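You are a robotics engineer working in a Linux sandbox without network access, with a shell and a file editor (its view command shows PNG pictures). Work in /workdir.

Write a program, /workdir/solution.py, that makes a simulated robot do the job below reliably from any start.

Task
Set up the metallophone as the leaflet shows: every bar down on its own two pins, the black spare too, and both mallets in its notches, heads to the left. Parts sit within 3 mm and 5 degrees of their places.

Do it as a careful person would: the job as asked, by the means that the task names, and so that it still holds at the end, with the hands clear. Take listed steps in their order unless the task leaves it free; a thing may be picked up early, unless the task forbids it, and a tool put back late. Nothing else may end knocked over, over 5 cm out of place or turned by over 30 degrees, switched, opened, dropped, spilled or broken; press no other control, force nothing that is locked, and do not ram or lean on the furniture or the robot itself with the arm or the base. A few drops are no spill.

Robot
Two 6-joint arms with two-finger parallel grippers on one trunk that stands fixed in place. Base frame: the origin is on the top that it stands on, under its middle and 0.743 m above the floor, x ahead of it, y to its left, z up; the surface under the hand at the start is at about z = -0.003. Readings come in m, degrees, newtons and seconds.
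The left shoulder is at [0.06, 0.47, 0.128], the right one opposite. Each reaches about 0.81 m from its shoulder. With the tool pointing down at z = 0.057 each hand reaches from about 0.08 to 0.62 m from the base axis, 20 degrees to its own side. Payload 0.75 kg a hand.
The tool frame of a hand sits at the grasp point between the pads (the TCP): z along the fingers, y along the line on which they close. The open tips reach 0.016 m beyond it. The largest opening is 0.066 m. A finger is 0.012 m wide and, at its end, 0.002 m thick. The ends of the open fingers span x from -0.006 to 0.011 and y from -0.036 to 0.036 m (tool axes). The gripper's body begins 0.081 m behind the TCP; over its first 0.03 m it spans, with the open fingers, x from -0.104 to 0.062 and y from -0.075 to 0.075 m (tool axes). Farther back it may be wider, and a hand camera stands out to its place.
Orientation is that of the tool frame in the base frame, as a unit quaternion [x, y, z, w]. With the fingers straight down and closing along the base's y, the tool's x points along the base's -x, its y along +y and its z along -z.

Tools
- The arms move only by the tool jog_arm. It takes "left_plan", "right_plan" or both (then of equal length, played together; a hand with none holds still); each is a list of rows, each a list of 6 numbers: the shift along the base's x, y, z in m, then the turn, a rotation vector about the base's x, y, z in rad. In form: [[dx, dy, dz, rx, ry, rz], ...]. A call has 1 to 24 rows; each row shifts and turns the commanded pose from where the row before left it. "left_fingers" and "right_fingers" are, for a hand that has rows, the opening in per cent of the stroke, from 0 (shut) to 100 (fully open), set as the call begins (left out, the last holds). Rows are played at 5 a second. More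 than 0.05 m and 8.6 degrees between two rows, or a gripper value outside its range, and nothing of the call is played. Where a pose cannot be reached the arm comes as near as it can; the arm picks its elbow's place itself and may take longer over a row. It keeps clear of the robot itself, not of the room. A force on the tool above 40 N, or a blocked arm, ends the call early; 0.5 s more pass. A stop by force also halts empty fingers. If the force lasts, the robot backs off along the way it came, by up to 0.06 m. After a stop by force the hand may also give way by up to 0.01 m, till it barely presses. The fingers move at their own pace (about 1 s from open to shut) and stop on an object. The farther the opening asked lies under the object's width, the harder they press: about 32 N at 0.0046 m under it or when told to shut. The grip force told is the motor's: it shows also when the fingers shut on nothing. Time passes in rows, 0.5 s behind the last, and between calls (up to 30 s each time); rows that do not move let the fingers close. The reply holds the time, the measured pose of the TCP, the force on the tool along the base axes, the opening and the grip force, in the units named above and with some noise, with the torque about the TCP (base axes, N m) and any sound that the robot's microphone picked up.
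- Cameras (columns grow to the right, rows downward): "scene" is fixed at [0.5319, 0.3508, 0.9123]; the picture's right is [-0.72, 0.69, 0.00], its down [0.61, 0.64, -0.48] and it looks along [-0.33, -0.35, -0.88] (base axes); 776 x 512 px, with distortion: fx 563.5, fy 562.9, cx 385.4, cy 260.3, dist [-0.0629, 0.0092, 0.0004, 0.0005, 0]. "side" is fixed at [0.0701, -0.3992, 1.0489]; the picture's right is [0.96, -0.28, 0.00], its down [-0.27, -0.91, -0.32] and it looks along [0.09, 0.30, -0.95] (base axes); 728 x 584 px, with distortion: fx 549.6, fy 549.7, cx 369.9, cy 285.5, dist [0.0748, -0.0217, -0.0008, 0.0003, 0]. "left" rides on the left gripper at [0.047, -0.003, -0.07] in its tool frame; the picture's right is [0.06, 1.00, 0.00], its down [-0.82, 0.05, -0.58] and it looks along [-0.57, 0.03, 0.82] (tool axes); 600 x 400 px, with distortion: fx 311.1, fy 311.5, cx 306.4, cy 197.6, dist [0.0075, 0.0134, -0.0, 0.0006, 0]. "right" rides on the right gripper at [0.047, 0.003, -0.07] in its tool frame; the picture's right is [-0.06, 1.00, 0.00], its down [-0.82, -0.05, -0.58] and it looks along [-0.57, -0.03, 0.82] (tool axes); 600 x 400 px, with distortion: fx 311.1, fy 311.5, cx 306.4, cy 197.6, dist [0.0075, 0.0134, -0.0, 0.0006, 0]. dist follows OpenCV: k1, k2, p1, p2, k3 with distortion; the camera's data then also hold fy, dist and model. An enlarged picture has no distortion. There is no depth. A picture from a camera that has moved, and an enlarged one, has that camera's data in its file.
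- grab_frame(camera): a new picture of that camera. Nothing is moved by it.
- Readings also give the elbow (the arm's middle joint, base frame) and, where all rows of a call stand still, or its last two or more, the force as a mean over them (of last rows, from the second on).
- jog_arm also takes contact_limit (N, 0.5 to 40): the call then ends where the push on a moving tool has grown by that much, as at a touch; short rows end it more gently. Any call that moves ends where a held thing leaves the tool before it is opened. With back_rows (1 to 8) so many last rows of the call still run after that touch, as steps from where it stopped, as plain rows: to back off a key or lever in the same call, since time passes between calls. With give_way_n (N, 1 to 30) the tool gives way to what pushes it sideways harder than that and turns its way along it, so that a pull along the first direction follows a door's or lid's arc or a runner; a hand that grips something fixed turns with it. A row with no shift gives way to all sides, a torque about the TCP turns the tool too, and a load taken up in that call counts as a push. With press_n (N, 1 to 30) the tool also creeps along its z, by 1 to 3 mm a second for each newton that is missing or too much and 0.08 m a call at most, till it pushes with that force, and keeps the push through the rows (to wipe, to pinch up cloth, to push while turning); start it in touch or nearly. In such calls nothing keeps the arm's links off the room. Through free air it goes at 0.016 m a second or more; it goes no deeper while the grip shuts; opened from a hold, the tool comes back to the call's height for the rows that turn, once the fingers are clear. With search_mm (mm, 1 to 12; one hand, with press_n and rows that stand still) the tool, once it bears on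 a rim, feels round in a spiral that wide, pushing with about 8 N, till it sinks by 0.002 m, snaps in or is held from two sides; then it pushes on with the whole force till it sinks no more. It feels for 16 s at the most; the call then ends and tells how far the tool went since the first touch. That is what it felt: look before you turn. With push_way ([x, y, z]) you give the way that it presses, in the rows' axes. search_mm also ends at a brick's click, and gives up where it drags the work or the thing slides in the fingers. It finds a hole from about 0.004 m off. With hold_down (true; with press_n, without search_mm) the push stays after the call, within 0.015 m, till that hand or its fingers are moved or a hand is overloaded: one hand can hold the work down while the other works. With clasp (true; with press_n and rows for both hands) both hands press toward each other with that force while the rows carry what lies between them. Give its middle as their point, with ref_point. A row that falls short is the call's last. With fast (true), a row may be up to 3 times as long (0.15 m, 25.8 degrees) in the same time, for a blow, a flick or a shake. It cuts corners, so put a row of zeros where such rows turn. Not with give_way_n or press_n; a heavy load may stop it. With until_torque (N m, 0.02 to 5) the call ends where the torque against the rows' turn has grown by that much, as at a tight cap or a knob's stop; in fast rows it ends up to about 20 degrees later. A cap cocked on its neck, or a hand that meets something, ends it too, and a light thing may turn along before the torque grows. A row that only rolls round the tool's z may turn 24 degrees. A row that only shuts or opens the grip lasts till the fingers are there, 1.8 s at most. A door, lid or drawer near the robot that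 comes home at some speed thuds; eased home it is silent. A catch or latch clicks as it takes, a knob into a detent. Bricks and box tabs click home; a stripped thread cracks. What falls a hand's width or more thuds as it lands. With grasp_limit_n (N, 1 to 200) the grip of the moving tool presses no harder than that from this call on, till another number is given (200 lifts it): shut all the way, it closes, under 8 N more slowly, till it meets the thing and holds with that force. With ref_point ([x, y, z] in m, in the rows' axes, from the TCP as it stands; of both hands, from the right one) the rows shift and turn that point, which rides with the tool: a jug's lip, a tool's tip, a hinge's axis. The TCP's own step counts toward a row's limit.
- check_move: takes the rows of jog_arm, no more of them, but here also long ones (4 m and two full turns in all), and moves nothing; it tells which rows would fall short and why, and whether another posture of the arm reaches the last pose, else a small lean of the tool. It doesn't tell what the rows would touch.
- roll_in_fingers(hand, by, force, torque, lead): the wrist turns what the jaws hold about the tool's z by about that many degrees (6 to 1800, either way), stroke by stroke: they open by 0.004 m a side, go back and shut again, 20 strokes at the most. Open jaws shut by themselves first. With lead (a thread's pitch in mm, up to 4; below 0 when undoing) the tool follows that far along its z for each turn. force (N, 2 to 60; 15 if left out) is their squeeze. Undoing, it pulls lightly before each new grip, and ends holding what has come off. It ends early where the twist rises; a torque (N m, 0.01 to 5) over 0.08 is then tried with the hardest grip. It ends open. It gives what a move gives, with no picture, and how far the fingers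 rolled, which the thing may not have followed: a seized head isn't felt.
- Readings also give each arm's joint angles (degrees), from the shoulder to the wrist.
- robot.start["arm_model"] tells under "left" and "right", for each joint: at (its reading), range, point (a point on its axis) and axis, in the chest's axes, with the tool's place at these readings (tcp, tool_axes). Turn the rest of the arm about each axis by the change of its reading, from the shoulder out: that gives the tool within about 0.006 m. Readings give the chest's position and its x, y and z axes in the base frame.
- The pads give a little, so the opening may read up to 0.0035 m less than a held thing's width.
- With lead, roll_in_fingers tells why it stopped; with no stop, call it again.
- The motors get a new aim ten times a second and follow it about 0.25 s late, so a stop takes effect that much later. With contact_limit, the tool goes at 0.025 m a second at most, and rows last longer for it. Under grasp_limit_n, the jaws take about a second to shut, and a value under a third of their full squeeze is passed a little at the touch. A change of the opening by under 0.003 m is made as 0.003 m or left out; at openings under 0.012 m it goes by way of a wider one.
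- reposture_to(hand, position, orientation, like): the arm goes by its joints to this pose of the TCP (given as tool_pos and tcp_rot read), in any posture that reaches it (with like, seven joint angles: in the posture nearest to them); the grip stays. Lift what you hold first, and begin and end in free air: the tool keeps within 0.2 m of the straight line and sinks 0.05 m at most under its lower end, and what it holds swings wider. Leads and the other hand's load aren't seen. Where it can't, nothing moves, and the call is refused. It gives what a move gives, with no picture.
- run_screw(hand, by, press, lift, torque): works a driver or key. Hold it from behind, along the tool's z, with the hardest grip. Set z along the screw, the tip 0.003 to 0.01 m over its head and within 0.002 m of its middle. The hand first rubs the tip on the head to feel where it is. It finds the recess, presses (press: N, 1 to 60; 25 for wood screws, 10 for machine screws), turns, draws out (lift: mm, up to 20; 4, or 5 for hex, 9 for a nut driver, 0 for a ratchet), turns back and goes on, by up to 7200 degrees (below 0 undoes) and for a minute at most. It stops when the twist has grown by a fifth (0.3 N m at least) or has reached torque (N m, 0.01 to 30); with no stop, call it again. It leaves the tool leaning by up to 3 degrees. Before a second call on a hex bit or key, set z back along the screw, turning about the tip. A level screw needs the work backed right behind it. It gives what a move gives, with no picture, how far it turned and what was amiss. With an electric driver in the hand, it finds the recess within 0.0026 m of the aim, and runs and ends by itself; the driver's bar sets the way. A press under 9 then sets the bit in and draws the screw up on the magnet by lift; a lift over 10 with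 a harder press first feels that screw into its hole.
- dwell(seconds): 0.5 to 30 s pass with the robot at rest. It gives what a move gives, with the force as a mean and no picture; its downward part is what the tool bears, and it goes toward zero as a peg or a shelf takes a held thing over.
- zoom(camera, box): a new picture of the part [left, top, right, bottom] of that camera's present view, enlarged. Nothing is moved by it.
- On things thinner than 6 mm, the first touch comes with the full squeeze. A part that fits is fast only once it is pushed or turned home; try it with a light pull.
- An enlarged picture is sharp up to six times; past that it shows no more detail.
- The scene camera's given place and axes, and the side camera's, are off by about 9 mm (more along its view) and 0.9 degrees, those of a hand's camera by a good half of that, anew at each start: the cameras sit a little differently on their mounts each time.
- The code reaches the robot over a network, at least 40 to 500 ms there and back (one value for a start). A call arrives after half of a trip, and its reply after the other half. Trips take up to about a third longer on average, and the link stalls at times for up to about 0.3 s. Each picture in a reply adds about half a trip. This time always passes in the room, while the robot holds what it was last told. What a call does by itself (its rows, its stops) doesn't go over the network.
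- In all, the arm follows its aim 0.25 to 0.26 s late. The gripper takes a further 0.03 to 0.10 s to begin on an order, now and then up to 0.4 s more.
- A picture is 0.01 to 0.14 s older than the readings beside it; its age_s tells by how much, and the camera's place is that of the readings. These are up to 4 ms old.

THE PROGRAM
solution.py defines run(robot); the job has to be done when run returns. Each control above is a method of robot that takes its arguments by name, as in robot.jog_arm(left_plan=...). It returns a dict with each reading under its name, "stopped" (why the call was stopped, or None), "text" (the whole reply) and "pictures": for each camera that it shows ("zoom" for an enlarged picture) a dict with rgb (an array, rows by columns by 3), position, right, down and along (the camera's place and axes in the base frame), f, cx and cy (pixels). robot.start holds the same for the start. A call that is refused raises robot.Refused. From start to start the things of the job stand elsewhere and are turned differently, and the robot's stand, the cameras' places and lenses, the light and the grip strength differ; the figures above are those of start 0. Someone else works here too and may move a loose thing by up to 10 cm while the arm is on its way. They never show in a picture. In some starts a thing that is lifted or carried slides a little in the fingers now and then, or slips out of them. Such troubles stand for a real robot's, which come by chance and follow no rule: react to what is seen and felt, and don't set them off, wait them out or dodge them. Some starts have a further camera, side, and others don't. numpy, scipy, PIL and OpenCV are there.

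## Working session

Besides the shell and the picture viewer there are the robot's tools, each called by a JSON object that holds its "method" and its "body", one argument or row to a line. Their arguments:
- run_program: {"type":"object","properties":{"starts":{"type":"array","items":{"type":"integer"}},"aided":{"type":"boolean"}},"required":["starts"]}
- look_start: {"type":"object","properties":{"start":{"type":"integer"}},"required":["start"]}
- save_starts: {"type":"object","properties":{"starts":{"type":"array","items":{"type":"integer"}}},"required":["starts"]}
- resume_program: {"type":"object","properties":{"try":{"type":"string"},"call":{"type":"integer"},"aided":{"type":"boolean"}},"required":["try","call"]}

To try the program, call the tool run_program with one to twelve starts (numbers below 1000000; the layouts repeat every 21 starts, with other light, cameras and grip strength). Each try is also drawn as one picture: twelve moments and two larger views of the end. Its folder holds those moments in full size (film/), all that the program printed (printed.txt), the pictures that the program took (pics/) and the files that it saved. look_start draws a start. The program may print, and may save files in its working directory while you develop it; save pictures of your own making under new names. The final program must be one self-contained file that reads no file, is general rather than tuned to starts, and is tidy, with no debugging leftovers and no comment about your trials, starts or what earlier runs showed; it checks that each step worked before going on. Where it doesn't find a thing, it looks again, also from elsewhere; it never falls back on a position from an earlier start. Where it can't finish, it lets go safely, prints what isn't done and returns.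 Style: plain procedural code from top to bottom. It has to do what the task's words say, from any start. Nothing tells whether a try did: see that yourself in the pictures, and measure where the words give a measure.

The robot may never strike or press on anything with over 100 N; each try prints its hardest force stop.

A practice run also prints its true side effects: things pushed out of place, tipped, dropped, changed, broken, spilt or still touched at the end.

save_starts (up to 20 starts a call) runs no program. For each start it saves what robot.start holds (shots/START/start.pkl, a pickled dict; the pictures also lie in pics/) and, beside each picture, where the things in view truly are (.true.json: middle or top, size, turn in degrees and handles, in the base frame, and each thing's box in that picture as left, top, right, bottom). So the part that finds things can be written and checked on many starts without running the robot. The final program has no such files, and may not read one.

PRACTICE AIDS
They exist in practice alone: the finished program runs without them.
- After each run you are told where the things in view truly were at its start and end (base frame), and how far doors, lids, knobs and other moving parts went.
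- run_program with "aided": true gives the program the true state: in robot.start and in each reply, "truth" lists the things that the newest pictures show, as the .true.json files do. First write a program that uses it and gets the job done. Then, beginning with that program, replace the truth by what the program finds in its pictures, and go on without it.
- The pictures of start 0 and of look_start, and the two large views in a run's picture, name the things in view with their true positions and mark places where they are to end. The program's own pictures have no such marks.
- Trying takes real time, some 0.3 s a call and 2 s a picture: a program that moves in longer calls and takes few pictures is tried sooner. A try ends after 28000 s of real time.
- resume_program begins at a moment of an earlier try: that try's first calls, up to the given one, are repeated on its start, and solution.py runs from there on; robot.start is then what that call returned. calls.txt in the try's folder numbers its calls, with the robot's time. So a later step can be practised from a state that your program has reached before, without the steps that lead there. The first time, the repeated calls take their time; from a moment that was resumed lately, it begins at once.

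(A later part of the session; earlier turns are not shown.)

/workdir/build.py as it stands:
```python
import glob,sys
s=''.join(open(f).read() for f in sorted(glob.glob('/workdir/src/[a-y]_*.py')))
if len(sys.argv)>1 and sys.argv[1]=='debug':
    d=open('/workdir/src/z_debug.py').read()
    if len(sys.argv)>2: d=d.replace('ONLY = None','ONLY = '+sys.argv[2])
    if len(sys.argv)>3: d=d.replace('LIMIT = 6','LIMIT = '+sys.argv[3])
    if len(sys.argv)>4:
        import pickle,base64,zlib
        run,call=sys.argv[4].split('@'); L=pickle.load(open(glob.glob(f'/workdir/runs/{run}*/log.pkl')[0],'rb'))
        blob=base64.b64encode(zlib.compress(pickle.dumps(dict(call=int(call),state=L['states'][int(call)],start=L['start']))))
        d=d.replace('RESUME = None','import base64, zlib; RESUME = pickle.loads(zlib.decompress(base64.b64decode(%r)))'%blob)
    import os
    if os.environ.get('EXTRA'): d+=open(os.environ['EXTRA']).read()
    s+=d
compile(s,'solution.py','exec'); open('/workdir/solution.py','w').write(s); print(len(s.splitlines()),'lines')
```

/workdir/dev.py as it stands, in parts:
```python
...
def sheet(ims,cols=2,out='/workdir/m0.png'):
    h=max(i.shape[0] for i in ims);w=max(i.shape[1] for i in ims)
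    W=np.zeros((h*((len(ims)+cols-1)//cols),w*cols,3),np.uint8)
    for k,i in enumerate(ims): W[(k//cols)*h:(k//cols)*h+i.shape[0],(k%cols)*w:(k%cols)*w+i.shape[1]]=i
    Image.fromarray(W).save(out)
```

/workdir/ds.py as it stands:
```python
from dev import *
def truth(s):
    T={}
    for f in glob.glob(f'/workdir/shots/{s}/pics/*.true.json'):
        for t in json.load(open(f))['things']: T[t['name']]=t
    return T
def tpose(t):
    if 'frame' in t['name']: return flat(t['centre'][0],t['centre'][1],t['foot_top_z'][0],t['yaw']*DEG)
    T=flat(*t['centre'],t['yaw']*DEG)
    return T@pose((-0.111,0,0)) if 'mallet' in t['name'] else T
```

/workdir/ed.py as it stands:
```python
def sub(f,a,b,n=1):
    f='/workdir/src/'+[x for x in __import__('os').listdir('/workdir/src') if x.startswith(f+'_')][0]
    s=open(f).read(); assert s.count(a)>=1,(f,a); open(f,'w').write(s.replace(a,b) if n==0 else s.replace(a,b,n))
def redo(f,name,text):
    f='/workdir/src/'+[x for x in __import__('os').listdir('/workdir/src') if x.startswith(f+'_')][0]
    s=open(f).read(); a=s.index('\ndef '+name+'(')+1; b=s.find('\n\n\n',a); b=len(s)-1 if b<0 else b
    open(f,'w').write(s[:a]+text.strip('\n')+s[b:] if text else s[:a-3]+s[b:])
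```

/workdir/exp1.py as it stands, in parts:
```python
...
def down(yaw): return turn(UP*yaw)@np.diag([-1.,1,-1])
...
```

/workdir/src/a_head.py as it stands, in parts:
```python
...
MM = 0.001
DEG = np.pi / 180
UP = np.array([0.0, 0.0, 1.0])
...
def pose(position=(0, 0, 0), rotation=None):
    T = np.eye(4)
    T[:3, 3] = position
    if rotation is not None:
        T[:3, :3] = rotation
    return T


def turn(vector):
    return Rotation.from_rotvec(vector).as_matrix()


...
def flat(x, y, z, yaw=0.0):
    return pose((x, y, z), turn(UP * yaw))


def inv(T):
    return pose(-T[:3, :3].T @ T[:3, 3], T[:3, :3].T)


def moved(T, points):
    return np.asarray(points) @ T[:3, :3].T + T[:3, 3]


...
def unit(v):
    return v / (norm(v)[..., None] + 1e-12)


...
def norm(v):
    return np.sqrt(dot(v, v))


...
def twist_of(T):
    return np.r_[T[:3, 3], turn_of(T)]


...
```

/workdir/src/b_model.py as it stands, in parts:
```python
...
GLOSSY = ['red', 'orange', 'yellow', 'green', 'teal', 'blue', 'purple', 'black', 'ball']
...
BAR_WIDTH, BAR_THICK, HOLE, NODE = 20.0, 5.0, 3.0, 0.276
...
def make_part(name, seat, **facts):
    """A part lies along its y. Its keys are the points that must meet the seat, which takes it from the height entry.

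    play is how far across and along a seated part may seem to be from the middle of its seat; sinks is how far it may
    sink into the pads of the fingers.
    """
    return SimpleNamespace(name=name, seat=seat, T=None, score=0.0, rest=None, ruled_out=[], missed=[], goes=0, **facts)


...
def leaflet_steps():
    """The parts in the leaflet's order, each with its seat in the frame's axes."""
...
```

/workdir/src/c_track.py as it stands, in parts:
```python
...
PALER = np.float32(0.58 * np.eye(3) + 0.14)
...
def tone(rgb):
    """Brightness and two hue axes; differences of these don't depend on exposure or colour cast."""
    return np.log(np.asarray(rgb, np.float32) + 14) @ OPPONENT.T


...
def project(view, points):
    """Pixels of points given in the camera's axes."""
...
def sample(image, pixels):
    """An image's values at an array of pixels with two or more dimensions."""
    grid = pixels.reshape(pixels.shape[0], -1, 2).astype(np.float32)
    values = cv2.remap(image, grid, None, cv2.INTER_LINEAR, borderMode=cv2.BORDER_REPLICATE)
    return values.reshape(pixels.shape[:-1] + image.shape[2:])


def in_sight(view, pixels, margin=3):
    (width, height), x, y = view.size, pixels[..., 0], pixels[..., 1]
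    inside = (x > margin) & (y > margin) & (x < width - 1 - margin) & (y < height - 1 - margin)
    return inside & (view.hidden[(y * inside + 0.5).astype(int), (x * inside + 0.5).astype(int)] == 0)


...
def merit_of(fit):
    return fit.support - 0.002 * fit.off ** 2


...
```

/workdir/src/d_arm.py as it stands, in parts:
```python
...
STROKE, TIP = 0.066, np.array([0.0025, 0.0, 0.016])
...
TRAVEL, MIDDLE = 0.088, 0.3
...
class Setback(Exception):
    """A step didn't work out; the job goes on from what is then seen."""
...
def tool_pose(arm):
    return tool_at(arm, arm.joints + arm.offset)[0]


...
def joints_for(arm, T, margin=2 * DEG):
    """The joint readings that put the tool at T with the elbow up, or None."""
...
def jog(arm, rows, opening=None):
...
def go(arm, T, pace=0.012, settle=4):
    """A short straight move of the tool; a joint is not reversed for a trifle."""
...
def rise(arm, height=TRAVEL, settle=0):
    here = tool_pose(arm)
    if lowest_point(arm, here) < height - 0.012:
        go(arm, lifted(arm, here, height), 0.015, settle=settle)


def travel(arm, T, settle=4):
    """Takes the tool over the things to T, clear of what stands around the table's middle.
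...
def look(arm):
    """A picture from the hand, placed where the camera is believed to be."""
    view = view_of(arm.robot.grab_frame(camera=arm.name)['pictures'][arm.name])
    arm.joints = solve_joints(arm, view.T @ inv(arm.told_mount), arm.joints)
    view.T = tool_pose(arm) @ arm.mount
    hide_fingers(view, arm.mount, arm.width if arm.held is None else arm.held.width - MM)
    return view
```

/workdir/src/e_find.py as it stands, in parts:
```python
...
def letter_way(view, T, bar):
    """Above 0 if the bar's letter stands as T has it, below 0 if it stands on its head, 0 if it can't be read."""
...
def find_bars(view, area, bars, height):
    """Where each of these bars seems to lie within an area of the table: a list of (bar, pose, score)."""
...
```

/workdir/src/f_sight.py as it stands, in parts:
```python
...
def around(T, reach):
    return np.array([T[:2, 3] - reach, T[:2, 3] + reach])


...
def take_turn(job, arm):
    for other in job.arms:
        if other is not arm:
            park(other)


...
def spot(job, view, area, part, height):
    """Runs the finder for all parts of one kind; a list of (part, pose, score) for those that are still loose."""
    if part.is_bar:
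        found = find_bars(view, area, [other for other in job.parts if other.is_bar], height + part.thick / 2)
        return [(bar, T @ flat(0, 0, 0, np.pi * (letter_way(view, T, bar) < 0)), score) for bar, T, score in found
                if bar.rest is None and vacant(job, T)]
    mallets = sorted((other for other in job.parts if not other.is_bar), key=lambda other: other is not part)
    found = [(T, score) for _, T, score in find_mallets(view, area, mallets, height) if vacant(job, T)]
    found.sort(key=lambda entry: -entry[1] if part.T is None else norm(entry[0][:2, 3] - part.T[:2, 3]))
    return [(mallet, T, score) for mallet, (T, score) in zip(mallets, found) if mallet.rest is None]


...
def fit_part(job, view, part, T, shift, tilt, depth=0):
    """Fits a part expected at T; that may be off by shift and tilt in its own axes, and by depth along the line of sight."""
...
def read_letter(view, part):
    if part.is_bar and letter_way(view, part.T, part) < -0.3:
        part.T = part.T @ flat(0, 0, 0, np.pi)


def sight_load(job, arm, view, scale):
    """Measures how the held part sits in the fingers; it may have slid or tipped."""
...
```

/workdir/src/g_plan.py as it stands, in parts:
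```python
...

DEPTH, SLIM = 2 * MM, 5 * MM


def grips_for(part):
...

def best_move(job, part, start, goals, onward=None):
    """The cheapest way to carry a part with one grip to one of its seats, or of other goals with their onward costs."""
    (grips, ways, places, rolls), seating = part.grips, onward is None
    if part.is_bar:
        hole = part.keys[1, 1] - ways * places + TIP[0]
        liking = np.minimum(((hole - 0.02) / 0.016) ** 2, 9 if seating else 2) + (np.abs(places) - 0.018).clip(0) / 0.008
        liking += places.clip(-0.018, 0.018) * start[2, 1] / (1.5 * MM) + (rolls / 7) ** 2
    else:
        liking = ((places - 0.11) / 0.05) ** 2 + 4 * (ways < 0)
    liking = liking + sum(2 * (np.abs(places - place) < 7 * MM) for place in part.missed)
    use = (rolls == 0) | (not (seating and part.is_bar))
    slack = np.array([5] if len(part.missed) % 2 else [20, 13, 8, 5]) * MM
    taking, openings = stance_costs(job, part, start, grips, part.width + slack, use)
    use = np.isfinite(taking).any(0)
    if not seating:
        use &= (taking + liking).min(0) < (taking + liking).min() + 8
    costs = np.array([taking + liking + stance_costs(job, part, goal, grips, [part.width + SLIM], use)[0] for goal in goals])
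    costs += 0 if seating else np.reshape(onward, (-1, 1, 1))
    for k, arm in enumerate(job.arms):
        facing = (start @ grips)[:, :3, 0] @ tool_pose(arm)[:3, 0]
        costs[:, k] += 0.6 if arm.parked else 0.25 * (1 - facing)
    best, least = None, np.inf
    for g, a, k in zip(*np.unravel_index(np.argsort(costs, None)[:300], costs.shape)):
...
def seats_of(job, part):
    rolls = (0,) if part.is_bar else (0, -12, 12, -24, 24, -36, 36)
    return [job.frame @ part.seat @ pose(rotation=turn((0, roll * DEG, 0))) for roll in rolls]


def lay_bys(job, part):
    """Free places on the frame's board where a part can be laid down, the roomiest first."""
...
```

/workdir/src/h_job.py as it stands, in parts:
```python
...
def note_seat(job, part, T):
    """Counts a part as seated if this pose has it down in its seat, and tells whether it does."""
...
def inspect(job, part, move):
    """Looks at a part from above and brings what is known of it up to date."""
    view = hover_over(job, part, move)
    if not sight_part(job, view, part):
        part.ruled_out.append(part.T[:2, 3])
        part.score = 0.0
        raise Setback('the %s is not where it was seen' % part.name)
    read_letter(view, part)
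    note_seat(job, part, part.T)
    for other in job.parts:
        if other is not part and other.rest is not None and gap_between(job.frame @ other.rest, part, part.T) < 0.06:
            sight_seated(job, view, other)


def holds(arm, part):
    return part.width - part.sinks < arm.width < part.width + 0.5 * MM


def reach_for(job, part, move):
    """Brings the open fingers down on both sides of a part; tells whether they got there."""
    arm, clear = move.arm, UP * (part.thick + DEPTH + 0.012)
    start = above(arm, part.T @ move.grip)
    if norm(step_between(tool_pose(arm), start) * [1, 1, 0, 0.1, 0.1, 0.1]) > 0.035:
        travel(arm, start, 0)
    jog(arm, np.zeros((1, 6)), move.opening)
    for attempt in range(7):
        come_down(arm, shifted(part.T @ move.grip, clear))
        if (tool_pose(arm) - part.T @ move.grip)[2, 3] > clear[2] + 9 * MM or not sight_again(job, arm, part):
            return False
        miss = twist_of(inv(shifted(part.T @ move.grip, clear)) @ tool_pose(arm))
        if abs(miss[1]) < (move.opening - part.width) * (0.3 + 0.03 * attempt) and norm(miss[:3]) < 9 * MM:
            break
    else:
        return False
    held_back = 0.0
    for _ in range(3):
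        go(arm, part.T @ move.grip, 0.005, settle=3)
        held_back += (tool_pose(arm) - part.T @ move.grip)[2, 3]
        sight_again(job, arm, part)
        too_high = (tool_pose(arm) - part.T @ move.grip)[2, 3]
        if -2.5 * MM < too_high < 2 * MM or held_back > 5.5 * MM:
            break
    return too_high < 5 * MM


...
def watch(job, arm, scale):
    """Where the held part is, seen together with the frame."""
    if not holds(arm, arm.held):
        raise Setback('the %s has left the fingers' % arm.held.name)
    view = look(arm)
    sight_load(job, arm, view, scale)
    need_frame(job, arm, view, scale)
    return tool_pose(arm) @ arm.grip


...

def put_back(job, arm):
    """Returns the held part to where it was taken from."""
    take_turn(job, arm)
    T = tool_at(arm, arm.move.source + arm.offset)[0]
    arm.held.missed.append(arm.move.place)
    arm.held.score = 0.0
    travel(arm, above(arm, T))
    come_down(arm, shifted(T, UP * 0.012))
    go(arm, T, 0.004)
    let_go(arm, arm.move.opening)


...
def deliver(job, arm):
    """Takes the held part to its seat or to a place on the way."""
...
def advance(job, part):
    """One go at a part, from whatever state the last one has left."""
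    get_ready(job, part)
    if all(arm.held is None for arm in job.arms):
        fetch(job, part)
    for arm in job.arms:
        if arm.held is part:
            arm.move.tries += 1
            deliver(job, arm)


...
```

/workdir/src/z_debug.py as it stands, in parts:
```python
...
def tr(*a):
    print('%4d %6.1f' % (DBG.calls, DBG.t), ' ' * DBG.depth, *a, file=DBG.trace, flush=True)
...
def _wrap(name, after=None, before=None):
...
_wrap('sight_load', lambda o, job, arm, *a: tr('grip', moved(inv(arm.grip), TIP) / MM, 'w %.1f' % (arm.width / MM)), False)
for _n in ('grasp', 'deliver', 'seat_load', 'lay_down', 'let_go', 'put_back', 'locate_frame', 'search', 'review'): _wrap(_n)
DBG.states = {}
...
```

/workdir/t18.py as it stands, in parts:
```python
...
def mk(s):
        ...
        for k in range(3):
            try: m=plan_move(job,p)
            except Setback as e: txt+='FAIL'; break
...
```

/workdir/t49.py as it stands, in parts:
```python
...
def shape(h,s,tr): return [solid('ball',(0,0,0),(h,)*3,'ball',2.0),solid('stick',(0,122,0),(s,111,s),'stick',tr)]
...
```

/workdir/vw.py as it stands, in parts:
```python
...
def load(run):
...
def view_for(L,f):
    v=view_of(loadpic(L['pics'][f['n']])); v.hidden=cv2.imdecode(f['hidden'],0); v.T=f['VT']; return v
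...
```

View /workdir/m0.png

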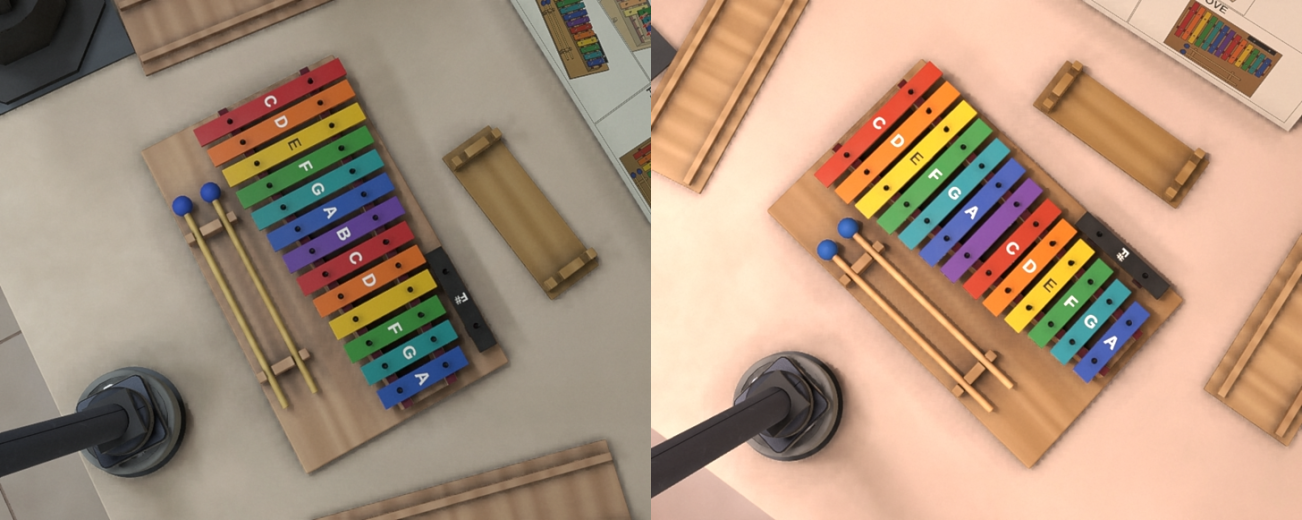

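```bash
cd /workdir && cat vw.py dev.py dr.py | cut -c1-220; python3 - <<'E'
import pickle,glob
s=pickle.load(open(glob.glob('/workdir/shots/*/start.pkl')[0],'rb'))
print(s['arm_model']['left'])
E
```

```text
from dev import *
def load(run):
    run=str(run); a,_,b=run.partition(':'); d=sorted(glob.glob(f'/workdir/runs/{int(a):03d}_'+('start'+b if b else '*')))[0]
    L=pickle.load(open(d+'/log.pkl','rb')); L['dir']=d
    L['pics']={}
    calls=open(d+'/calls.txt').read().splitlines(); L['calls']=calls
    files=sorted(f for f in glob.glob(d+'/pics/*.png') if not os.path.basename(f).startswith('000_'))
    files.sort(key=lambda f:int(os.path.basename(f).split('_')[0]))
    jogs={m[0] for m in L['moves']}; last=L.get('last') or max([f['n'] for f in L['fits']]+list(jogs))
    ns=[n for n in range(L.get('first',0)+1,last+1) if n not in jogs]
    if L.get('first'): files=files[max(len(files)-len(ns),0):]
    L['pics']=dict(zip(ns,files)); L['nfiles']=(len(ns),len(files))
    return L
def fat(S): return [SimpleNamespace(kind=k,c=c.astype(float),A=A.astype(float),colour=col,trust=t,taper=tp) for k,c,A,col,t,tp in S]
def view_for(L,f):
    v=view_of(loadpic(L['pics'][f['n']])); v.hidden=cv2.imdecode(f['hidden'],0); v.T=f['VT']; return v
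def refit(L,k,**kw):
    f=L['fits'][k]; v=view_for(L,f)
    return v,fit_pose(v,kw.get('T0',f['T0']),fat(f['shape']),kw.get('cov',f['cov']),fat(f['others']),kw.get('ground',f['ground']))
def logged(L,k,T=None):
    f=L['fits'][k]; v=view_for(L,f)
    T=f['T'] if T is None else T; sh,ot=fat(f['shape']),fat(f['others'])
    return v,refine_pose(v,T,T,np.eye(6)*1e-14,lambda X:edge_points(v,X,sh,ot,f['ground']))
if __name__=='__main__':
    L=load(sys.argv[1]); cols=int(sys.argv[2]); sc=float(sys.argv[3]); ims=[]
    for a in sys.argv[4:]:
        if a[0]=='p':
            v=view_of(loadpic(L['pics'][int(a[1:])])); ims.append(draw(v,[],sc,1.3,a)); continue
        R=[logged(L,int(k)) for k in a.split('+')]
        ims.append(draw(R[0][0],[r[1] for r in R],sc,1.3,' '.join('#%s %s %.2f'%(k,L['fits'][int(k)]['what'],L['fits'][int(k)]['support']) for k in a.split('+'))))
    if os.environ.get('CROP'):
        a,b,c,d=(int(int(v)*sc) for v in os.environ['CROP'].split(',')); ims=[i[b:d,a:c] for i in ims]
    sheet(ims,cols); print(L['nfiles'])
import glob,json,sys,time,pickle,os
from PIL import Image
for f in sorted(glob.glob('/workdir/src/[a-y]_*.py')): exec(compile(open(f).read(),f,'exec'),globals())
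np.set_printoptions(suppress=True,linewidth=170,precision=3)
def loadpic(p):
    p=p[:-4] if p.endswith('.png') else p
    j=json.load(open(p+'.json')); j['rgb']=np.array(Image.open(p+'.png').convert('RGB')); return j
def draw(view,fits,scale=2,gain=1.3,label=None):
    im=cv2.resize(np.clip(view.rgb*float(gain),0,255).astype(np.uint8),None,fx=scale,fy=scale,interpolation=cv2.INTER_CUBIC)
    cs,_=cv2.findContours(cv2.resize(view.hidden,None,fx=scale,fy=scale,interpolation=cv2.INTER_NEAREST),cv2.RETR_LIST,cv2.CHAIN_APPROX_NONE)
    cv2.drawContours(im,cs,-1,(90,90,255),1)
    for f in fits:
        if not hasattr(f,'edges'): continue
        for u,g,pl in zip(f.edges.pixels,f.good,f.edges.plain):
            c=((0,255,255) if pl else (0,255,0)) if g>0.4 else ((255,160,255) if pl else (255,0,0))
            cv2.circle(im,tuple(np.round(((u+0.5)*scale-0.5)*4).astype(int)),4,c,-1,cv2.LINE_AA,2)
    if label: cv2.putText(im,label,(4,14),0,0.5,(255,255,255),1,cv2.LINE_AA)
    return im
def sheet(ims,cols=2,out='/workdir/m0.png'):
    h=max(i.shape[0] for i in ims);w=max(i.shape[1] for i in ims)
    W=np.zeros((h*((len(ims)+cols-1)//cols),w*cols,3),np.uint8)
    for k,i in enumerate(ims): W[(k//cols)*h:(k//cols)*h+i.shape[0],(k%cols)*w:(k%cols)*w+i.shape[1]]=i
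    Image.fromarray(W).save(out)
from vw import *
import re
def tp(t):
    return flat(*t['centre'],np.radians(t['yaw']))
for d in sorted(glob.glob('/workdir/runs/%s_*'%sys.argv[1])):
    L=pickle.load(open(d+'/log.pkl','rb')); lines=open(d+'/trace.txt').read().splitlines(); print('==',d[-11:])
    for i,l in enumerate(lines):
        m=re.match(r'\s*(\d+).* DROP (.*?) \[',l)
        if not m: continue
        n,name=int(m[1]),m[2]; goes=0; ok=False; end=n
        for q in lines[i+1:]:
            if '========' in q:
                if name not in q: break
                goes+=1
            if 'stand_clear' in q: break
            ok|='SEATED' in q; end=int(q.split()[0])
        th=fr=None
        for c,T in L['truth']:
            for t in T:
                if t['name']=='metallophone frame' and c<=n: fr=t
                if th is None and n<c<=end and t['name']==name: th=t
        txt=''
        if th:
            R=inv(tp(fr))@tp(th); txt='frame xy %4.0f %4.0f z %3.0f yaw %4.0f tilt %s'%(*(R[:2,3]*1000),R[2,3]*1000+29,np.degrees(yaw_of(R)),th['tilt'])
        if len(sys.argv)>2 or not ok or goes>3 or (th and th['tilt']>60): print(n,name[:-4],txt,'goes',goes,'ok' if ok else 'FAILED')
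{'at': [14.63, 1.52, 0.0, 87.98, -0.15, 91.68, 14.38], 'range': [[-175.0, 175.0], [-104.0, 70.0], [0.0, 0.0], [2.0, 178.0], [-175.0, 175.0], [-105.0, 126.0], [-175.0, 175.0]], 'point': [[0.06, 0.47, -0.048], [0.06, 0.47, 0.0], [0.06, 0.47, 0.0], [0.1253, 0.453, 0.2984], [0.3188, 0.4024, 0.3001], [0.4156, 0.3772, 0.301], [0.4135, 0.378, 0.1963]], 'axis': [[0.0, 0.0, -1.0], [0.2526, 0.9676, 0.0], [0.0, 0.0, 0.0], [0.2526, 0.9676, 0.0], [-0.9675, 0.2526, -0.0088], [0.2525, 0.9676, 0.0027], [0.0193, -0.0078, 0.9998]], 'slides': [False, False, False, False, False, False, False], 'tcp': [0.4118, 0.3787, 0.1013], 'tool_axes': [[-0.9998, 0.0034, 0.0185], [0.0036, 1.0, 0.0077], [-0.0185, 0.0078, -0.9998]]}
```

```bash
cd /workdir && cat > t51.py <<'E'
from vw import *
out=[]
parts=leaflet_steps()
for d in sorted(glob.glob('runs/02[3467]_*')):
    r,s=d[5:].split('_start'); L=load(r+':'+s)
    if L['nfiles'][0]!=L['nfiles'][1]: print(d,L['nfiles']); continue
    for k,f in enumerate(L['fits']):
        if f['what'] in GLOSSY[:8] and f['support']>0.75 and f['caller'] in ('guesses','sight_again','sight_load'):
            bar=[p for p in parts if p.is_bar and p.colour==f['what']][0]
            v=view_for(L,f)
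            x, y = np.meshgrid(np.arange(-8, 8.1, 0.5), np.arange(12, -12.1, -0.5))
            px=project(v,moved(f['T'],np.stack([x,y,x*0+2.5],-1)*MM))
            out.append(dict(run=r+':'+s,k=k,n=f['n'],col=f['what'],caller=f['caller'],rgb=sample(v.rgb,px).astype(np.uint8),seen=in_sight(v,px),sup=f['support'],way=letter_way(v,v.T@f['T'],bar)))
pickle.dump(out,open('letters.pkl','wb')); print(len(out))
E
time python3 t51.py; cat > t52.py <<'E'
from dev import *
D=pickle.load(open('letters.pkl','rb'))
def stat(e):
    rgb=np.float32(e['rgb'][6:-6]); patch=tone(rgb@PALER)
    ink=norm(patch-np.median(patch[[0,-1]],(0,1)))
    return np.percentile(ink[6:-6,6:-6],90), np.percentile(ink[[0,1,-2,-1]],90)
for c in ('guesses','sight_again','sight_load'):
    E=[e for e in D if e['caller']==c]; S=[e for e in E if e['seen'][10:-10,4:-4].all()]
    print(c,len(E),len(S),np.histogram([stat(e)[0] for e in S],[0,.02,.04,.06,.08,.1,.13,.16,.2,.3,2])[0])
S=[e for e in D if e['seen'][10:-10,4:-4].all() and e['caller']!='sight_load']; S.sort(key=lambda e:stat(e)[0])
ims=[]
for e in S[:160:2]:
    im=cv2.resize(np.clip(e['rgb']*1.3,0,255).astype(np.uint8),None,fx=2,fy=2); im=np.vstack([im,np.zeros((24,im.shape[1],3),np.uint8)])
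    cv2.putText(im,'%.2f %s'%(stat(e)[0],e['caller'][0]),(0,108),0,0.35,(255,255,255)); cv2.putText(im,e['run'][4:]+' %d'%e['n'],(0,119),0,0.35,(255,255,255)); ims.append(im)
sheet(ims,20)
E
python3 t52.py
```

```text
2673
guesses 655 645 [  2  18   5   4   0   1   0   0  12 603]
sight_again 803 803 [  0   8  18  11   3   0   0   0   6 757]
sight_load 1215 1215 [   0    5   27   10    1    3   12    0    0 1157]
real	0m59.816s
user	0m51.409s
sys	0m2.372s
```

View /workdir/m0.png

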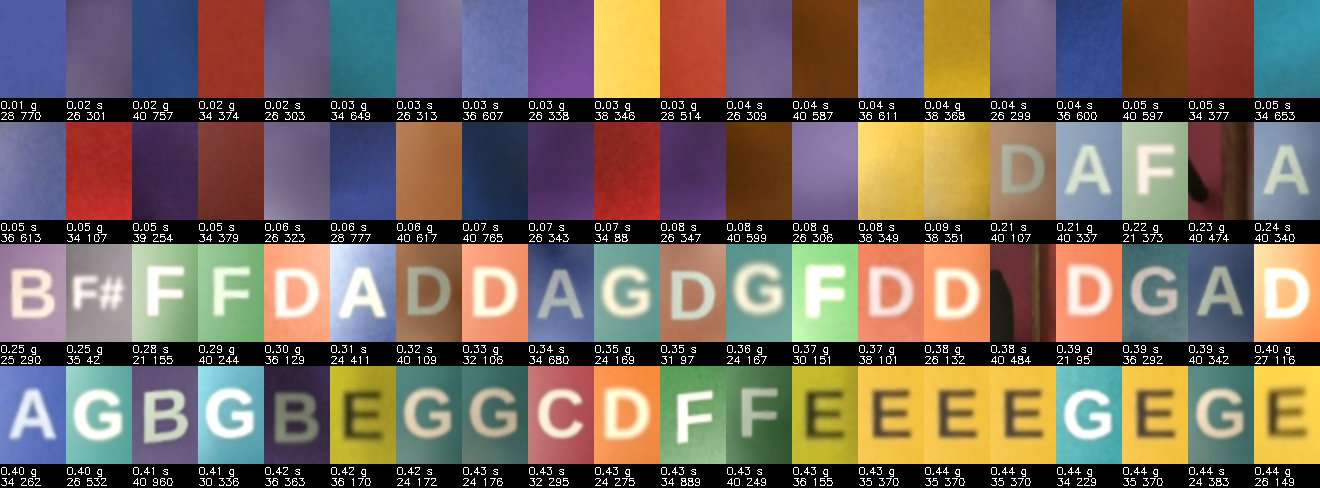

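```bash
cd /workdir && cat > e2.py <<'E'
from ed import *
redo('e','letter_way','''def ink_on(view, T):
    """How much each spot in the middle of a bar's face differs from its paint, or None if that is hidden."""
    x, y = np.meshgrid(np.arange(-8, 8.1, 0.5), np.arange(9, -9.1, -0.5))
    pixels = project(view, moved(inv(view.T) @ T, np.stack([x, y, x * 0 + BAR_THICK / 2], -1) * MM))
    patch = sample(view.pale, pixels)
    return norm(patch - np.median(patch[[0, -1]], (0, 1))) if in_sight(view, pixels[4:-4, 4:-4]).all() else None


def letter_way(view, T, bar):
    """Above 0 if the bar's letter stands as T has it, below 0 if it stands on its head, 0 if it can't be read."""
    ink = ink_on(view, T)
    if ink is None or ink.max() < 0.1:
        return 0.0
    drawn = cv2.putText(np.zeros((120, 220), np.uint8), bar.letter, (15, 100), cv2.FONT_HERSHEY_SIMPLEX, 3.5, 255, 13)
    crops = []
    for image in (ink, drawn):
        left, high, wide, tall = cv2.boundingRect((image > 0.5 * image.max()).astype(np.uint8))
        crop = cv2.resize(image[high:high + tall, left:left + wide].astype(np.float32), (12, 12), interpolation=cv2.INTER_AREA)
        crops.append((crop - crop[::-1, ::-1]).ravel())
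    return float(unit(crops[0]) @ unit(crops[1]))''')
redo('f','read_letter','''def read_letter(view, bar):
    """Settles which way round a bar lies; one that shows no letter lies face down."""
    ink = ink_on(view, bar.T)
    if ink is not None:
        bar.face_down = np.percentile(np.ptp(ink[:, 6:-6], axis=0), 70) < 0.15
    if letter_way(view, bar.T, bar) < -0.3:
        bar.T = bar.T @ flat(0, 0, 0, np.pi)''')
E
python3 e2.py; cat > t52.py <<'E'
from dev import *
D=pickle.load(open('letters.pkl','rb'))
def stat(e):
    rgb=np.float32(e['rgb'][6:-6]); patch=tone(rgb@PALER)
    ink=norm(patch-np.median(patch[[0,-1]],(0,1)))
    return np.percentile(np.ptp(ink[:, 6:-6], axis=0), 70)
for c in ('guesses','sight_again','sight_load'):
    E=[e for e in D if e['caller']==c]; S=[e for e in E if e['seen'][10:-10,4:-4].all()]
    print(c,len(E),len(S),np.histogram([stat(e) for e in S],[0,.04,.06,.08,.1,.12,.14,.16,.18,.2,.25,.3,2])[0])
E
python3 t52.py
```

```text
guesses 655 645 [ 12  12   3   2   0   1   1   0   0   7   4 603]
sight_again 803 803 [  5  17  13   4   1   1   0   0   1   2   4 755]
sight_load 1215 1215 [   3   28    3    3    2    4    6    9    0    0    0 1157]
```

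```bash
cd /workdir && cat > e3.py <<'E'
from ed import *
sub('b',"ruled_out=[], missed=[], goes=0, **facts)","ruled_out=[], missed=[], goes=0,\n                           face_down=False, turnings=0, **facts)")
sub('g','def best_move(job, part, start, goals, onward=None):','def best_move(job, part, start, goals, onward=None, allowed=True):')
sub('g',"    use = np.isfinite(taking).any(0)\n    if not seating:","    taking = np.where(allowed, taking, np.inf)\n    use = np.isfinite(taking).any(0)\n    if not seating:")
redo('g','plan_move','''def relays_for(job, part):
    """The free places from which a part can be seated, each with what that costs."""
    relays = [(place, best_move(job, part, place, seats_of(job, part))) for place in lay_bys(job, part)]
    return [(place, move.cost + 3) for place, move in relays if move]


def to_be_turned(part):
    return part.face_down and part.turnings < 5


def plan_move(job, part):
    """Straight to the seat if one grip does that well, else by way of a place where it can be taken anew."""
    if to_be_turned(part):
        options = [best_move(job, part, part.T, [part.T], [0])]
    else:
        options = [best_move(job, part, part.T, seats_of(job, part))]
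        if options[0] is None or options[0].cost > 9:
            relays = relays_for(job, part)
            options.append(relays and best_move(job, part, part.T, *zip(*relays)))
    options = [move for move in options if move]
    if not options:
        part.score = 0.0
        raise Setback('the %s is out of reach' % part.name)
    return min(options, key=lambda move: move.cost)


def wrist_strain(arm, T):
    """How far a tool pose twists the wrist, or straightens it so that it can't be steered."""
    joints = joints_for(arm, T, 15 * DEG)
    return np.inf if joints is None else norm(joints[[3, 5]]) + 6 * max(40 * DEG - joints[4], 0)


def plan_hand_over(job, giver, taker):
    """The pose in the air at which the taker gets a bar by its other face, and its move from there to the board."""
    bar, (_, ways, places, rolls) = giver.held, giver.held.grips
    beside = (ways * (places - giver.move.place) > 0.035) & (rolls == 0)
    allowed = np.array([beside & (arm is taker) for arm in job.arms])
    moves = [best_move(job, bar, place, [place], [onward], allowed) for place, onward in relays_for(job, bar)]
    facing = turn((-np.sign(taker.points[1, 1]) * np.pi / 2, 0, 0))
    meetings = [pose((MIDDLE, 0, 0.22), facing @ turn(UP * spin * DEG)) for spin in range(0, 360, 30)]
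    for move in sorted(filter(None, moves), key=lambda move: move.cost):
        strains = [max(wrist_strain(taker, T @ move.grip), wrist_strain(giver, T @ OVER @ inv(giver.grip))) for T in meetings]
        if min(strains) < np.inf:
            return meetings[np.argmin(strains)], move
    raise Setback('the hands cannot pass the %s' % bar.name)''')
sub('g',"DEPTH, SLIM = 2 * MM, 5 * MM\n","DEPTH, SLIM = 2 * MM, 5 * MM\nOVER = np.diag([-1.0, 1.0, -1.0, 1.0])\n")
sub('h',"    read_letter(view, part)\n    note_seat(job, part, part.T)\n","    if part.is_bar:\n        read_letter(view, part)\n    if not to_be_turned(part):\n        note_seat(job, part, part.T)\n")
redo('h','grasp','''def shut_on(part, move):
    """Shuts the fingers on a part, which they turn square to themselves."""
    arm = move.arm
    jog(arm, np.zeros((3, 6)), 0.0)
    if not holds(arm, part):
        jog(arm, np.zeros((2, 6)), max(move.opening, arm.width + SLIM))
        raise Setback('the fingers did not get hold of the %s' % part.name)
    grip = inv(tool_pose(arm)) @ part.T
    along = unit(grip[:3, 1] * [1, 0, 1])
    across = np.array([0, np.sign(grip[1, 0]), 0]) if part.is_bar else unit(grip[:3, 0] - along * (along @ grip[:3, 0]))
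    middle = moved(grip, (0, move.place, 0)) * [1, 0, 1] - along * move.place
    arm.held, arm.grip = part, pose(middle, np.array([across, along, np.cross(across, along)]).T)
    arm.move, move.source = move, arm.joints


def grasp(job, part, move):
    job.touched = True
    part.missed.append(move.place)
    if not reach_for(job, part, move):
        raise Setback('the fingers did not get down beside the %s' % part.name)
    shut_on(part, move)
    part.missed.pop()''')
sub('h','''def put_back(job, arm):''','''def take_over(job, bar, move):
    """Steers the open fingers to a bar that the other hand holds up, look by look, and shuts them."""
    arm, gaps = move.arm, [0.05, 0.02, 0.0]
    for attempt in range(9):
        miss = sight_offered(job, arm, bar, attempt == 0) @ move.grip @ pose(-UP * gaps[0])
        miss = twist_of(inv(miss) @ tool_pose(arm))
        if norm(miss / [0.007, 0.003, 0.002, 0.07, 0.07, 0.07]) < (2.5 if gaps[0] else 1):
            gaps.pop(0)
        if not gaps:
            return shut_on(bar, move)
        go(arm, bar.T @ move.grip @ pose(-UP * gaps[0]), 0.006)
    raise Setback('the %s hand does not get to the %s' % (arm.name, bar.name))


def turn_over(job, giver):
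    """Passes a bar that was taken face down to the other hand, which then holds it face up; returns that arm."""
    bar, taker = giver.held, next(arm for arm in job.arms if arm is not giver)
    bar.turnings += 1
    meeting, move = plan_hand_over(job, giver, taker)
    take_turn(job, giver)
    rise(giver, 0.15)
    travel(giver, meeting @ OVER @ inv(giver.grip))
    sight_load(job, giver, look(giver), 1)
    bar.T = tool_pose(giver) @ giver.grip @ OVER
    travel(taker, bar.T @ move.grip @ pose((0.02, 0, -0.08)))
    take_over(job, bar, move)
    giver.held, bar.face_down, move.source = None, False, joints_for(taker, job.frame @ move.goal @ move.grip)
    jog(giver, np.zeros((3, 6)), 0.05)
    go(giver, tool_pose(giver) @ pose(-UP * 0.05), settle=0)
    return taker


def put_back(job, arm):''')
sub('h','''            arm.move.tries += 1
            deliver(job, arm)
''','''            arm.move.tries += 1
            return deliver(job, turn_over(job, arm) if to_be_turned(part) else arm)
''')
sub('f','def read_letter(view, bar):','''def sight_offered(job, arm, bar, afresh):
    """The pose of a bar that the other hand holds up before this one."""
    view, starts = look(arm), [bar.T]
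    if afresh:
        upright = SimpleNamespace(**{**vars(view), 'T': inv(bar.T) @ view.T})
        for _, T, _ in find_bars(upright, around(pose(), 0.14), [bar], bar.belly):
            starts.append(bar.T @ T @ flat(0, 0, 0, np.pi * (T[1, 1] < 0)))
    fits = [fit_part(job, view, bar, T, (wide, wide, wide), (wide / 2, 2, wide / 2), wide)
            for T in starts for wide in ((4, 10) if afresh else (2, 5))]
    fit = max(fits, key=lambda fit: fit.found + merit_of(fit))
    if not fit.found:
        raise Setback('the %s hand does not see the %s' % (arm.name, bar.name))
    bar.T = fit.T
    return bar.T


def read_letter(view, bar):''')
sub('z',"'put_back', 'locate_frame'","'put_back', 'turn_over', 'locate_frame'")
E
python3 e3.py; cat t18.py | cut -c1-200
```

```text
from ds import *
import time
def mk(s):
    st=pickle.load(open(f'shots/{s}/start.pkl','rb')); rb=SimpleNamespace(start=st)
    job=SimpleNamespace(robot=rb,arms=[make_arm(rb,'left'),make_arm(rb,'right')],parts=leaflet_steps(),frame_shape=frame_shape())
    T=truth(s); z=T['metallophone frame']['foot_top_z'][0]
    job.frame=shifted(tpose(T['metallophone frame']),-UP*z)
    for p in job.parts:
        p.grips=grips_for(p); p.score=1
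        if p.is_bar:
            if p.name in T: p.T=shifted(tpose(T[p.name]),-UP*z)
            else: print('missing',p.name); p.score=0
        else: p.T=shifted(tpose(T['ball mallet']),-UP*z)@flat(0,0,0,-np.pi/2)@pose((0.034*(p.name[0]=='s'),0,0))
    for a in job.arms: a.parked=True
    return job
if __name__=='__main__':
  for s in range(int(sys.argv[1]),int(sys.argv[2])):
    job=mk(s); out=[]; t0=time.time()
    for p in job.parts:
        if p.score==0: continue
        txt=''
        for k in range(3):
            try: m=plan_move(job,p)
            except Setback as e: txt+='FAIL'; break
            ln=lambda T: round(np.degrees(np.arccos(min(1,-(T@m.grip)[2,2]))))
            txt+='%s%.0f%s%s%s'%(m.arm.name[0].upper(),m.cost,'/%d,%d'%(ln(p.T),ln(job.frame@m.goal)) if ln(p.T) else '','@%d'%(m.place*1000) if p.is_bar and abs(m.place)>0.02 else '','' if m.seating 
            p.T=job.frame@m.goal
            if m.seating: break
        p.rest=p.seat; out.append(txt)
    print(s,'%.0fs'%(time.time()-t0),' '.join(out),flush=True)
```

```bash
cd /workdir && cat > t53.py <<'E'
from t18 import *
np.set_printoptions(precision=0)
for s in (0,1,5,9,11):
    job=mk(s)
    for k in (1,7,11):
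        p=job.parts[k]
        if p.score==0: continue
        p.face_down=True; t0=time.time(); m=plan_move(job,p); g=m.arm; t=[a for a in job.arms if a is not g][0]
        g.held,g.grip,g.move=p,inv(m.grip),m
        try:
            M,mv=plan_hand_over(job,g,t)
            print(s,k,g.name[0],'pl %.0f way %d lean %.0f ->'%(m.place*1e3,m.way,np.degrees(np.arccos(min(1,-m.grip[2,2])))),'pl %.0f way %d lean %.0f cost %.0f'%(mv.place*1e3,mv.way,np.degrees(np.arccos(min(1,-mv.grip[2,2]))),mv.cost),joints_for(g,M@OVER@m.grip)/DEG,joints_for(t,M@mv.grip)/DEG,'cam',(M@mv.grip)[:3,0]*10,'%.0fs'%(time.time()-t0))
        except Setback as e: print(s,k,e)
        g.held=None
E
python3 t53.py
```

```text
0 1 l pl 18 way 1 lean 10 -> pl -18 way -1 lean 0 cost 7 [ 46.  11. 114. 109.  52. -98.] [ 46.  11. 115. 122.  54.  73.] cam [5. 0. 9.] 12s
0 7 l pl -18 way -1 lean 0 -> pl 18 way 1 lean 0 cost 6 [ 49.  12. 120. 127.  56. -83.] [ 46.  12. 115. 122.  55. 103.] cam [9. 0. 5.] 13s
0 11 r pl 12 way 1 lean 0 -> pl -30 way -1 lean 0 cost 8 [ 48.  12. 119. 126.  55. -82.] [ 44.  13. 112. 120.  55. 105.] cam [ 9. -0.  5.] 11s
1 1 l pl -18 way -1 lean 0 -> pl 18 way 1 lean 0 cost 7 [ 49.  12. 120. 127.  56. -83.] [ 46.  12. 115. 122.  55. 103.] cam [9. 0. 5.] 8s
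1 7 l pl -18 way -1 lean 0 -> pl 18 way 1 lean 0 cost 6 [ 49.  12. 120. 127.  56. -83.] [ 46.  12. 115. 122.  55. 103.] cam [9. 0. 5.] 14s
1 11 r pl -12 way -1 lean 0 -> pl 30 way 1 lean 0 cost 8 [ 48.  12. 119. 126.  55. -82.] [ 44.  13. 112. 120.  55. 105.] cam [ 9. -0.  5.] 11s
5 1 l pl -18 way -1 lean 0 -> pl 18 way 1 lean 0 cost 7 [ 49.  12. 120. 127.  56. -83.] [ 46.  12. 115. 122.  55. 103.] cam [9. 0. 5.] 12s
5 7 l pl 18 way 1 lean 0 -> pl -18 way -1 lean 0 cost 6 [ 49.  12. 120. 127.  56. -83.] [ 46.  12. 115. 122.  55. 103.] cam [9. 0. 5.] 13s
5 11 r pl 12 way 1 lean 0 -> pl -30 way -1 lean 0 cost 8 [ 48.  12. 119. 126.  55. -82.] [ 45.  13. 112. 120.  55. 105.] cam [ 9. -0.  5.] 11s
9 1 l pl -18 way -1 lean 0 -> pl 18 way 1 lean 0 cost 8 [ 49.  12. 120. 127.  56. -83.] [ 46.  12. 115. 122.  55. 103.] cam [9. 0. 5.] 10s
9 7 l pl -18 way -1 lean 0 -> pl 18 way 1 lean 0 cost 6 [ 49.  12. 120. 127.  56. -83.] [ 46.  12. 115. 122.  55. 103.] cam [9. 0. 5.] 13s
9 11 r pl -12 way -1 lean 0 -> pl 30 way 1 lean 0 cost 8 [ 48.  12. 119. 126.  55. -82.] [ 44.  13. 113. 120.  55. 105.] cam [ 9. -0.  5.] 11s
11 1 l pl -18 way -1 lean 0 -> pl 18 way 1 lean 0 cost 7 [ 46.  12. 115. 122.  55. 103.] [ 49.  12. 120. 127.  56. -83.] cam [-9. -0. -5.] 11s
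11 7 l pl -18 way -1 lean 0 -> pl 18 way 1 lean 0 cost 6 [ 46.  12. 115. 122.  55. 103.] [ 49.  12. 120. 127.  56. -83.] cam [-9. -0. -5.] 13s
11 11 r pl 12 way 1 lean 7 -> pl -30 way -1 lean 0 cost 8 [ 47.  16. 117. 127.  65. -85.] [ 44.  13. 112. 120.  55. 105.] cam [ 9. -0.  5.] 11s
```

```bash
cd /workdir && cat > x_flip.py <<'E'

_read_letter = read_letter
def read_letter(view, bar):
    _read_letter(view, bar); tr('face_down', bar.face_down)
    if bar.turnings == 0: bar.face_down = True
_wrap('sight_offered', lambda o, job, arm, part, *a: tr('tip', moved(inv(part.T) @ tool_pose(arm), TIP) / MM), False)
E
EXTRA=x_flip.py python3 build.py debug [0,2] 6
```

```text
1950 lines
```

{"method": "run_program", "body": {
  "starts": [23,25,31],
  "aided": true
}}

```text
start 23: the program ran to its end; ended at 571 s after 236 calls; force stops 0; side effects: none; picture: runs/028_start23/film.png
truly, at the start (base frame, m): metallophone frame middle [0.282, 0.036, 0.025], turned -77.0 degrees; long red bar middle [0.392, 0.374, 0.014], turned 5.0 degrees; long orange bar middle [0.182, -0.278, 0.014], turned -22.0 degrees; long yellow bar middle [0.526, 0.386, 0.014], turned 5.0 degrees; long green bar middle [0.349, -0.345, 0.014], turned -22.0 degrees; long teal bar middle [0.302, 0.366, 0.014], turned 5.0 degrees; long blue bar middle [0.266, -0.311, 0.014], turned -22.0 degrees; long purple bar middle [0.571, 0.39, 0.014], turned 5.0 degrees; short red bar middle [0.308, -0.328, 0.014], turned -22.0 degrees; short orange bar middle [0.437, 0.378, 0.014], turned 5.0 degrees; short yellow bar middle [0.14, -0.262, 0.014], turned -22.0 degrees; short green bar middle [0.391, -0.361, 0.014], turned -22.0 degrees; short teal bar middle [0.347, 0.37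, 0.014], turned 5.0 degrees; short blue bar middle [0.258, -0.253, 0.011], turned 165.0 degrees; spare black bar middle [0.481, 0.382, 0.014], turned 5.0 degrees; ball mallet middle [0.481, 0.08, 0.017], turned -88.0 degrees
truly, at the end (base frame, m): metallophone frame middle [0.282, 0.036, 0.025], turned -77.0 degrees; long red bar middle [0.392, 0.374, 0.014], turned 5.0 degrees; long orange bar middle [0.277, 0.173, 0.042], turned -77.0 degrees; long yellow bar middle [0.526, 0.386, 0.014], turned 5.0 degrees; long green bar middle [0.349, -0.345, 0.014], turned -22.0 degrees; long teal bar middle [0.302, 0.366, 0.014], turned 5.0 degrees; long blue bar middle [0.266, -0.311, 0.014], turned -22.0 degrees; long purple bar middle [0.571, 0.39, 0.014], turned 5.0 degrees; short red bar middle [0.308, -0.328, 0.014], turned -22.0 degrees; short orange bar middle [0.437, 0.378, 0.014], turned 5.0 degrees; short yellow bar middle [0.14, -0.262, 0.014], turned -22.0 degrees; short green bar middle [0.391, -0.361, 0.014], turned -22.0 degrees; short teal bar middle [0.347, 0.37, 0.014], turned 5.0 degrees; short blue bar middle [0.258, -0.253, 0.011], turned 165.0 degrees; spare black bar middle [0.409, -0.049, 0.022], turned -166.0 degrees; ball mallet middle [0.481, 0.08, 0.017], turned -88.0 degrees
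Not done: long red bar, long yellow bar, long green bar, long teal bar, long blue bar, long purple bar, short red bar, short orange bar, short yellow bar, short green bar, short teal bar, short blue bar, first mallet, second mallet
setbacks 0 calls 236 pics 72 robot time 568 real 656

start 25: the program ran to its end; ended at 687 s after 241 calls; force stops 0; side effects: none; picture: runs/028_start25/film.png
truly, at the start (base frame, m): metallophone frame middle [0.341, -0.079, 0.024], turned 103.0 degrees; long red bar middle [0.259, 0.265, 0.013], turned 4.0 degrees; long orange bar middle [0.321, -0.441, 0.013], turned -4.0 degrees; long yellow bar middle [0.394, 0.274, 0.013], turned 4.0 degrees; long green bar middle [0.501, -0.453, 0.013], turned -4.0 degrees; long teal bar middle [0.169, 0.259, 0.013], turned 4.0 degrees; long blue bar middle [0.411, -0.447, 0.013], turned -4.0 degrees; long purple bar middle [0.439, 0.276, 0.013], turned 4.0 degrees; short red bar middle [0.456, -0.45, 0.013], turned -4.0 degrees; short orange bar middle [0.304, 0.268, 0.013], turned 4.0 degrees; short yellow bar middle [0.276, -0.438, 0.013], turned -4.0 degrees; short green bar middle [0.546, -0.456, 0.013], turned -4.0 degrees; short teal bar middle [0.214, 0.262, 0.013], turned 4.0 degrees; short blue bar middle [0.366, -0.444, 0.013], turned -4.0 degrees; spare black bar middle [0.349, 0.271, 0.013], turned 4.0 degrees; ball mallet middle [0.522, -0.074, 0.016], turned -88.0 degrees
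truly, at the end (base frame, m): metallophone frame middle [0.341, -0.079, 0.024], turned 103.0 degrees; long red bar middle [0.259, 0.265, 0.013], turned 4.0 degrees; long orange bar middle [0.346, -0.217, 0.041], turned 103.0 degrees; long yellow bar middle [0.394, 0.274, 0.013], turned 4.0 degrees; long green bar middle [0.501, -0.453, 0.013], turned -4.0 degrees; long teal bar middle [0.169, 0.259, 0.013], turned 4.0 degrees; long blue bar middle [0.411, -0.447, 0.013], turned -4.0 degrees; long purple bar middle [0.439, 0.276, 0.013], turned 4.0 degrees; short red bar middle [0.456, -0.45, 0.013], turned -4.0 degrees; short orange bar middle [0.304, 0.268, 0.013], turned 4.0 degrees; short yellow bar middle [0.276, -0.438, 0.013], turned -4.0 degrees; short green bar middle [0.546, -0.456, 0.013], turned -4.0 degrees; short teal bar middle [0.214, 0.262, 0.013], turned 4.0 degrees; short blue bar middle [0.366, -0.444, 0.013], turned -4.0 degrees; spare black bar middle [0.214, 0.007, 0.021], turned 13.0 degrees; ball mallet middle [0.522, -0.074, 0.016], turned -88.0 degrees
Not done: long red bar, long yellow bar, long green bar, long teal bar, long blue bar, long purple bar, short red bar, short orange bar, short yellow bar, short green bar, short teal bar, short blue bar, first mallet, second mallet
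setbacks 0 calls 241 pics 72 robot time 683 real 734

start 31: the program ran to its end; ended at 531 s after 198 calls; force stops 0; side effects: none; picture: runs/028_start31/film.png
truly, at the start (base frame, m): metallophone frame middle [0.305, 0.033, 0.025], turned -82.0 degrees; long red bar middle [0.281, 0.359, 0.015], turned 14.0 degrees; long orange bar middle [0.388, -0.321, 0.015], turned 20.0 degrees; long yellow bar middle [0.412, 0.392, 0.015], turned 14.0 degrees; long green bar middle [0.557, -0.259, 0.015], turned 20.0 degrees; long teal bar middle [0.193, 0.338, 0.015], turned 14.0 degrees; long blue bar middle [0.472, -0.29, 0.015], turned 20.0 degrees; long purple bar middle [0.455, 0.403, 0.015], turned 14.0 degrees; short red bar middle [0.514, -0.275, 0.015], turned 20.0 degrees; short orange bar middle [0.324, 0.37, 0.015], turned 14.0 degrees; short yellow bar middle [0.345, -0.337, 0.015], turned 20.0 degrees; short green bar middle [0.599, -0.244, 0.015], turned 20.0 degrees; short teal bar middle [0.237, 0.349, 0.015], turned 14.0 degrees; short blue bar middle [0.43, -0.306, 0.015], turned 20.0 degrees; spare black bar middle [0.368, 0.381, 0.015], turned 14.0 degrees; ball mallet middle [0.463, 0.066, 0.017], turned -79.0 degrees
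truly, at the end (base frame, m): metallophone frame middle [0.305, 0.033, 0.025], turned -82.0 degrees; long red bar middle [0.281, 0.359, 0.015], turned 14.0 degrees; long orange bar middle [0.314, 0.171, 0.043], turned -82.0 degrees; long yellow bar middle [0.412, 0.392, 0.015], turned 14.0 degrees; long green bar middle [0.557, -0.259, 0.015], turned 20.0 degrees; long teal bar middle [0.193, 0.338, 0.015], turned 14.0 degrees; long blue bar middle [0.472, -0.29, 0.015], turned 20.0 degrees; long purple bar middle [0.455, 0.403, 0.015], turned 14.0 degrees; short red bar middle [0.514, -0.275, 0.015], turned 20.0 degrees; short orange bar middle [0.324, 0.37, 0.015], turned 14.0 degrees; short yellow bar middle [0.345, -0.337, 0.015], turned 20.0 degrees; short green bar middle [0.599, -0.244, 0.015], turned 20.0 degrees; short teal bar middle [0.237, 0.349, 0.015], turned 14.0 degrees; short blue bar middle [0.43, -0.306, 0.015], turned 20.0 degrees; spare black bar middle [0.424, -0.063, 0.023], turned -172.0 degrees; ball mallet middle [0.463, 0.066, 0.017], turned -79.0 degrees
Setback: the right hand does not see the spare black bar
Setback: the right hand does not see the spare black bar
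Setback: the long orange bar is not seen in the fingers
Not done: long red bar, long yellow bar, long green bar, long teal bar, long blue bar, long purple bar, short red bar, short orange bar, short yellow bar, short green bar, short teal bar, short blue bar, first mallet, second mallet
setbacks 3 calls 198 pics 59 robot time 528 real 610
```

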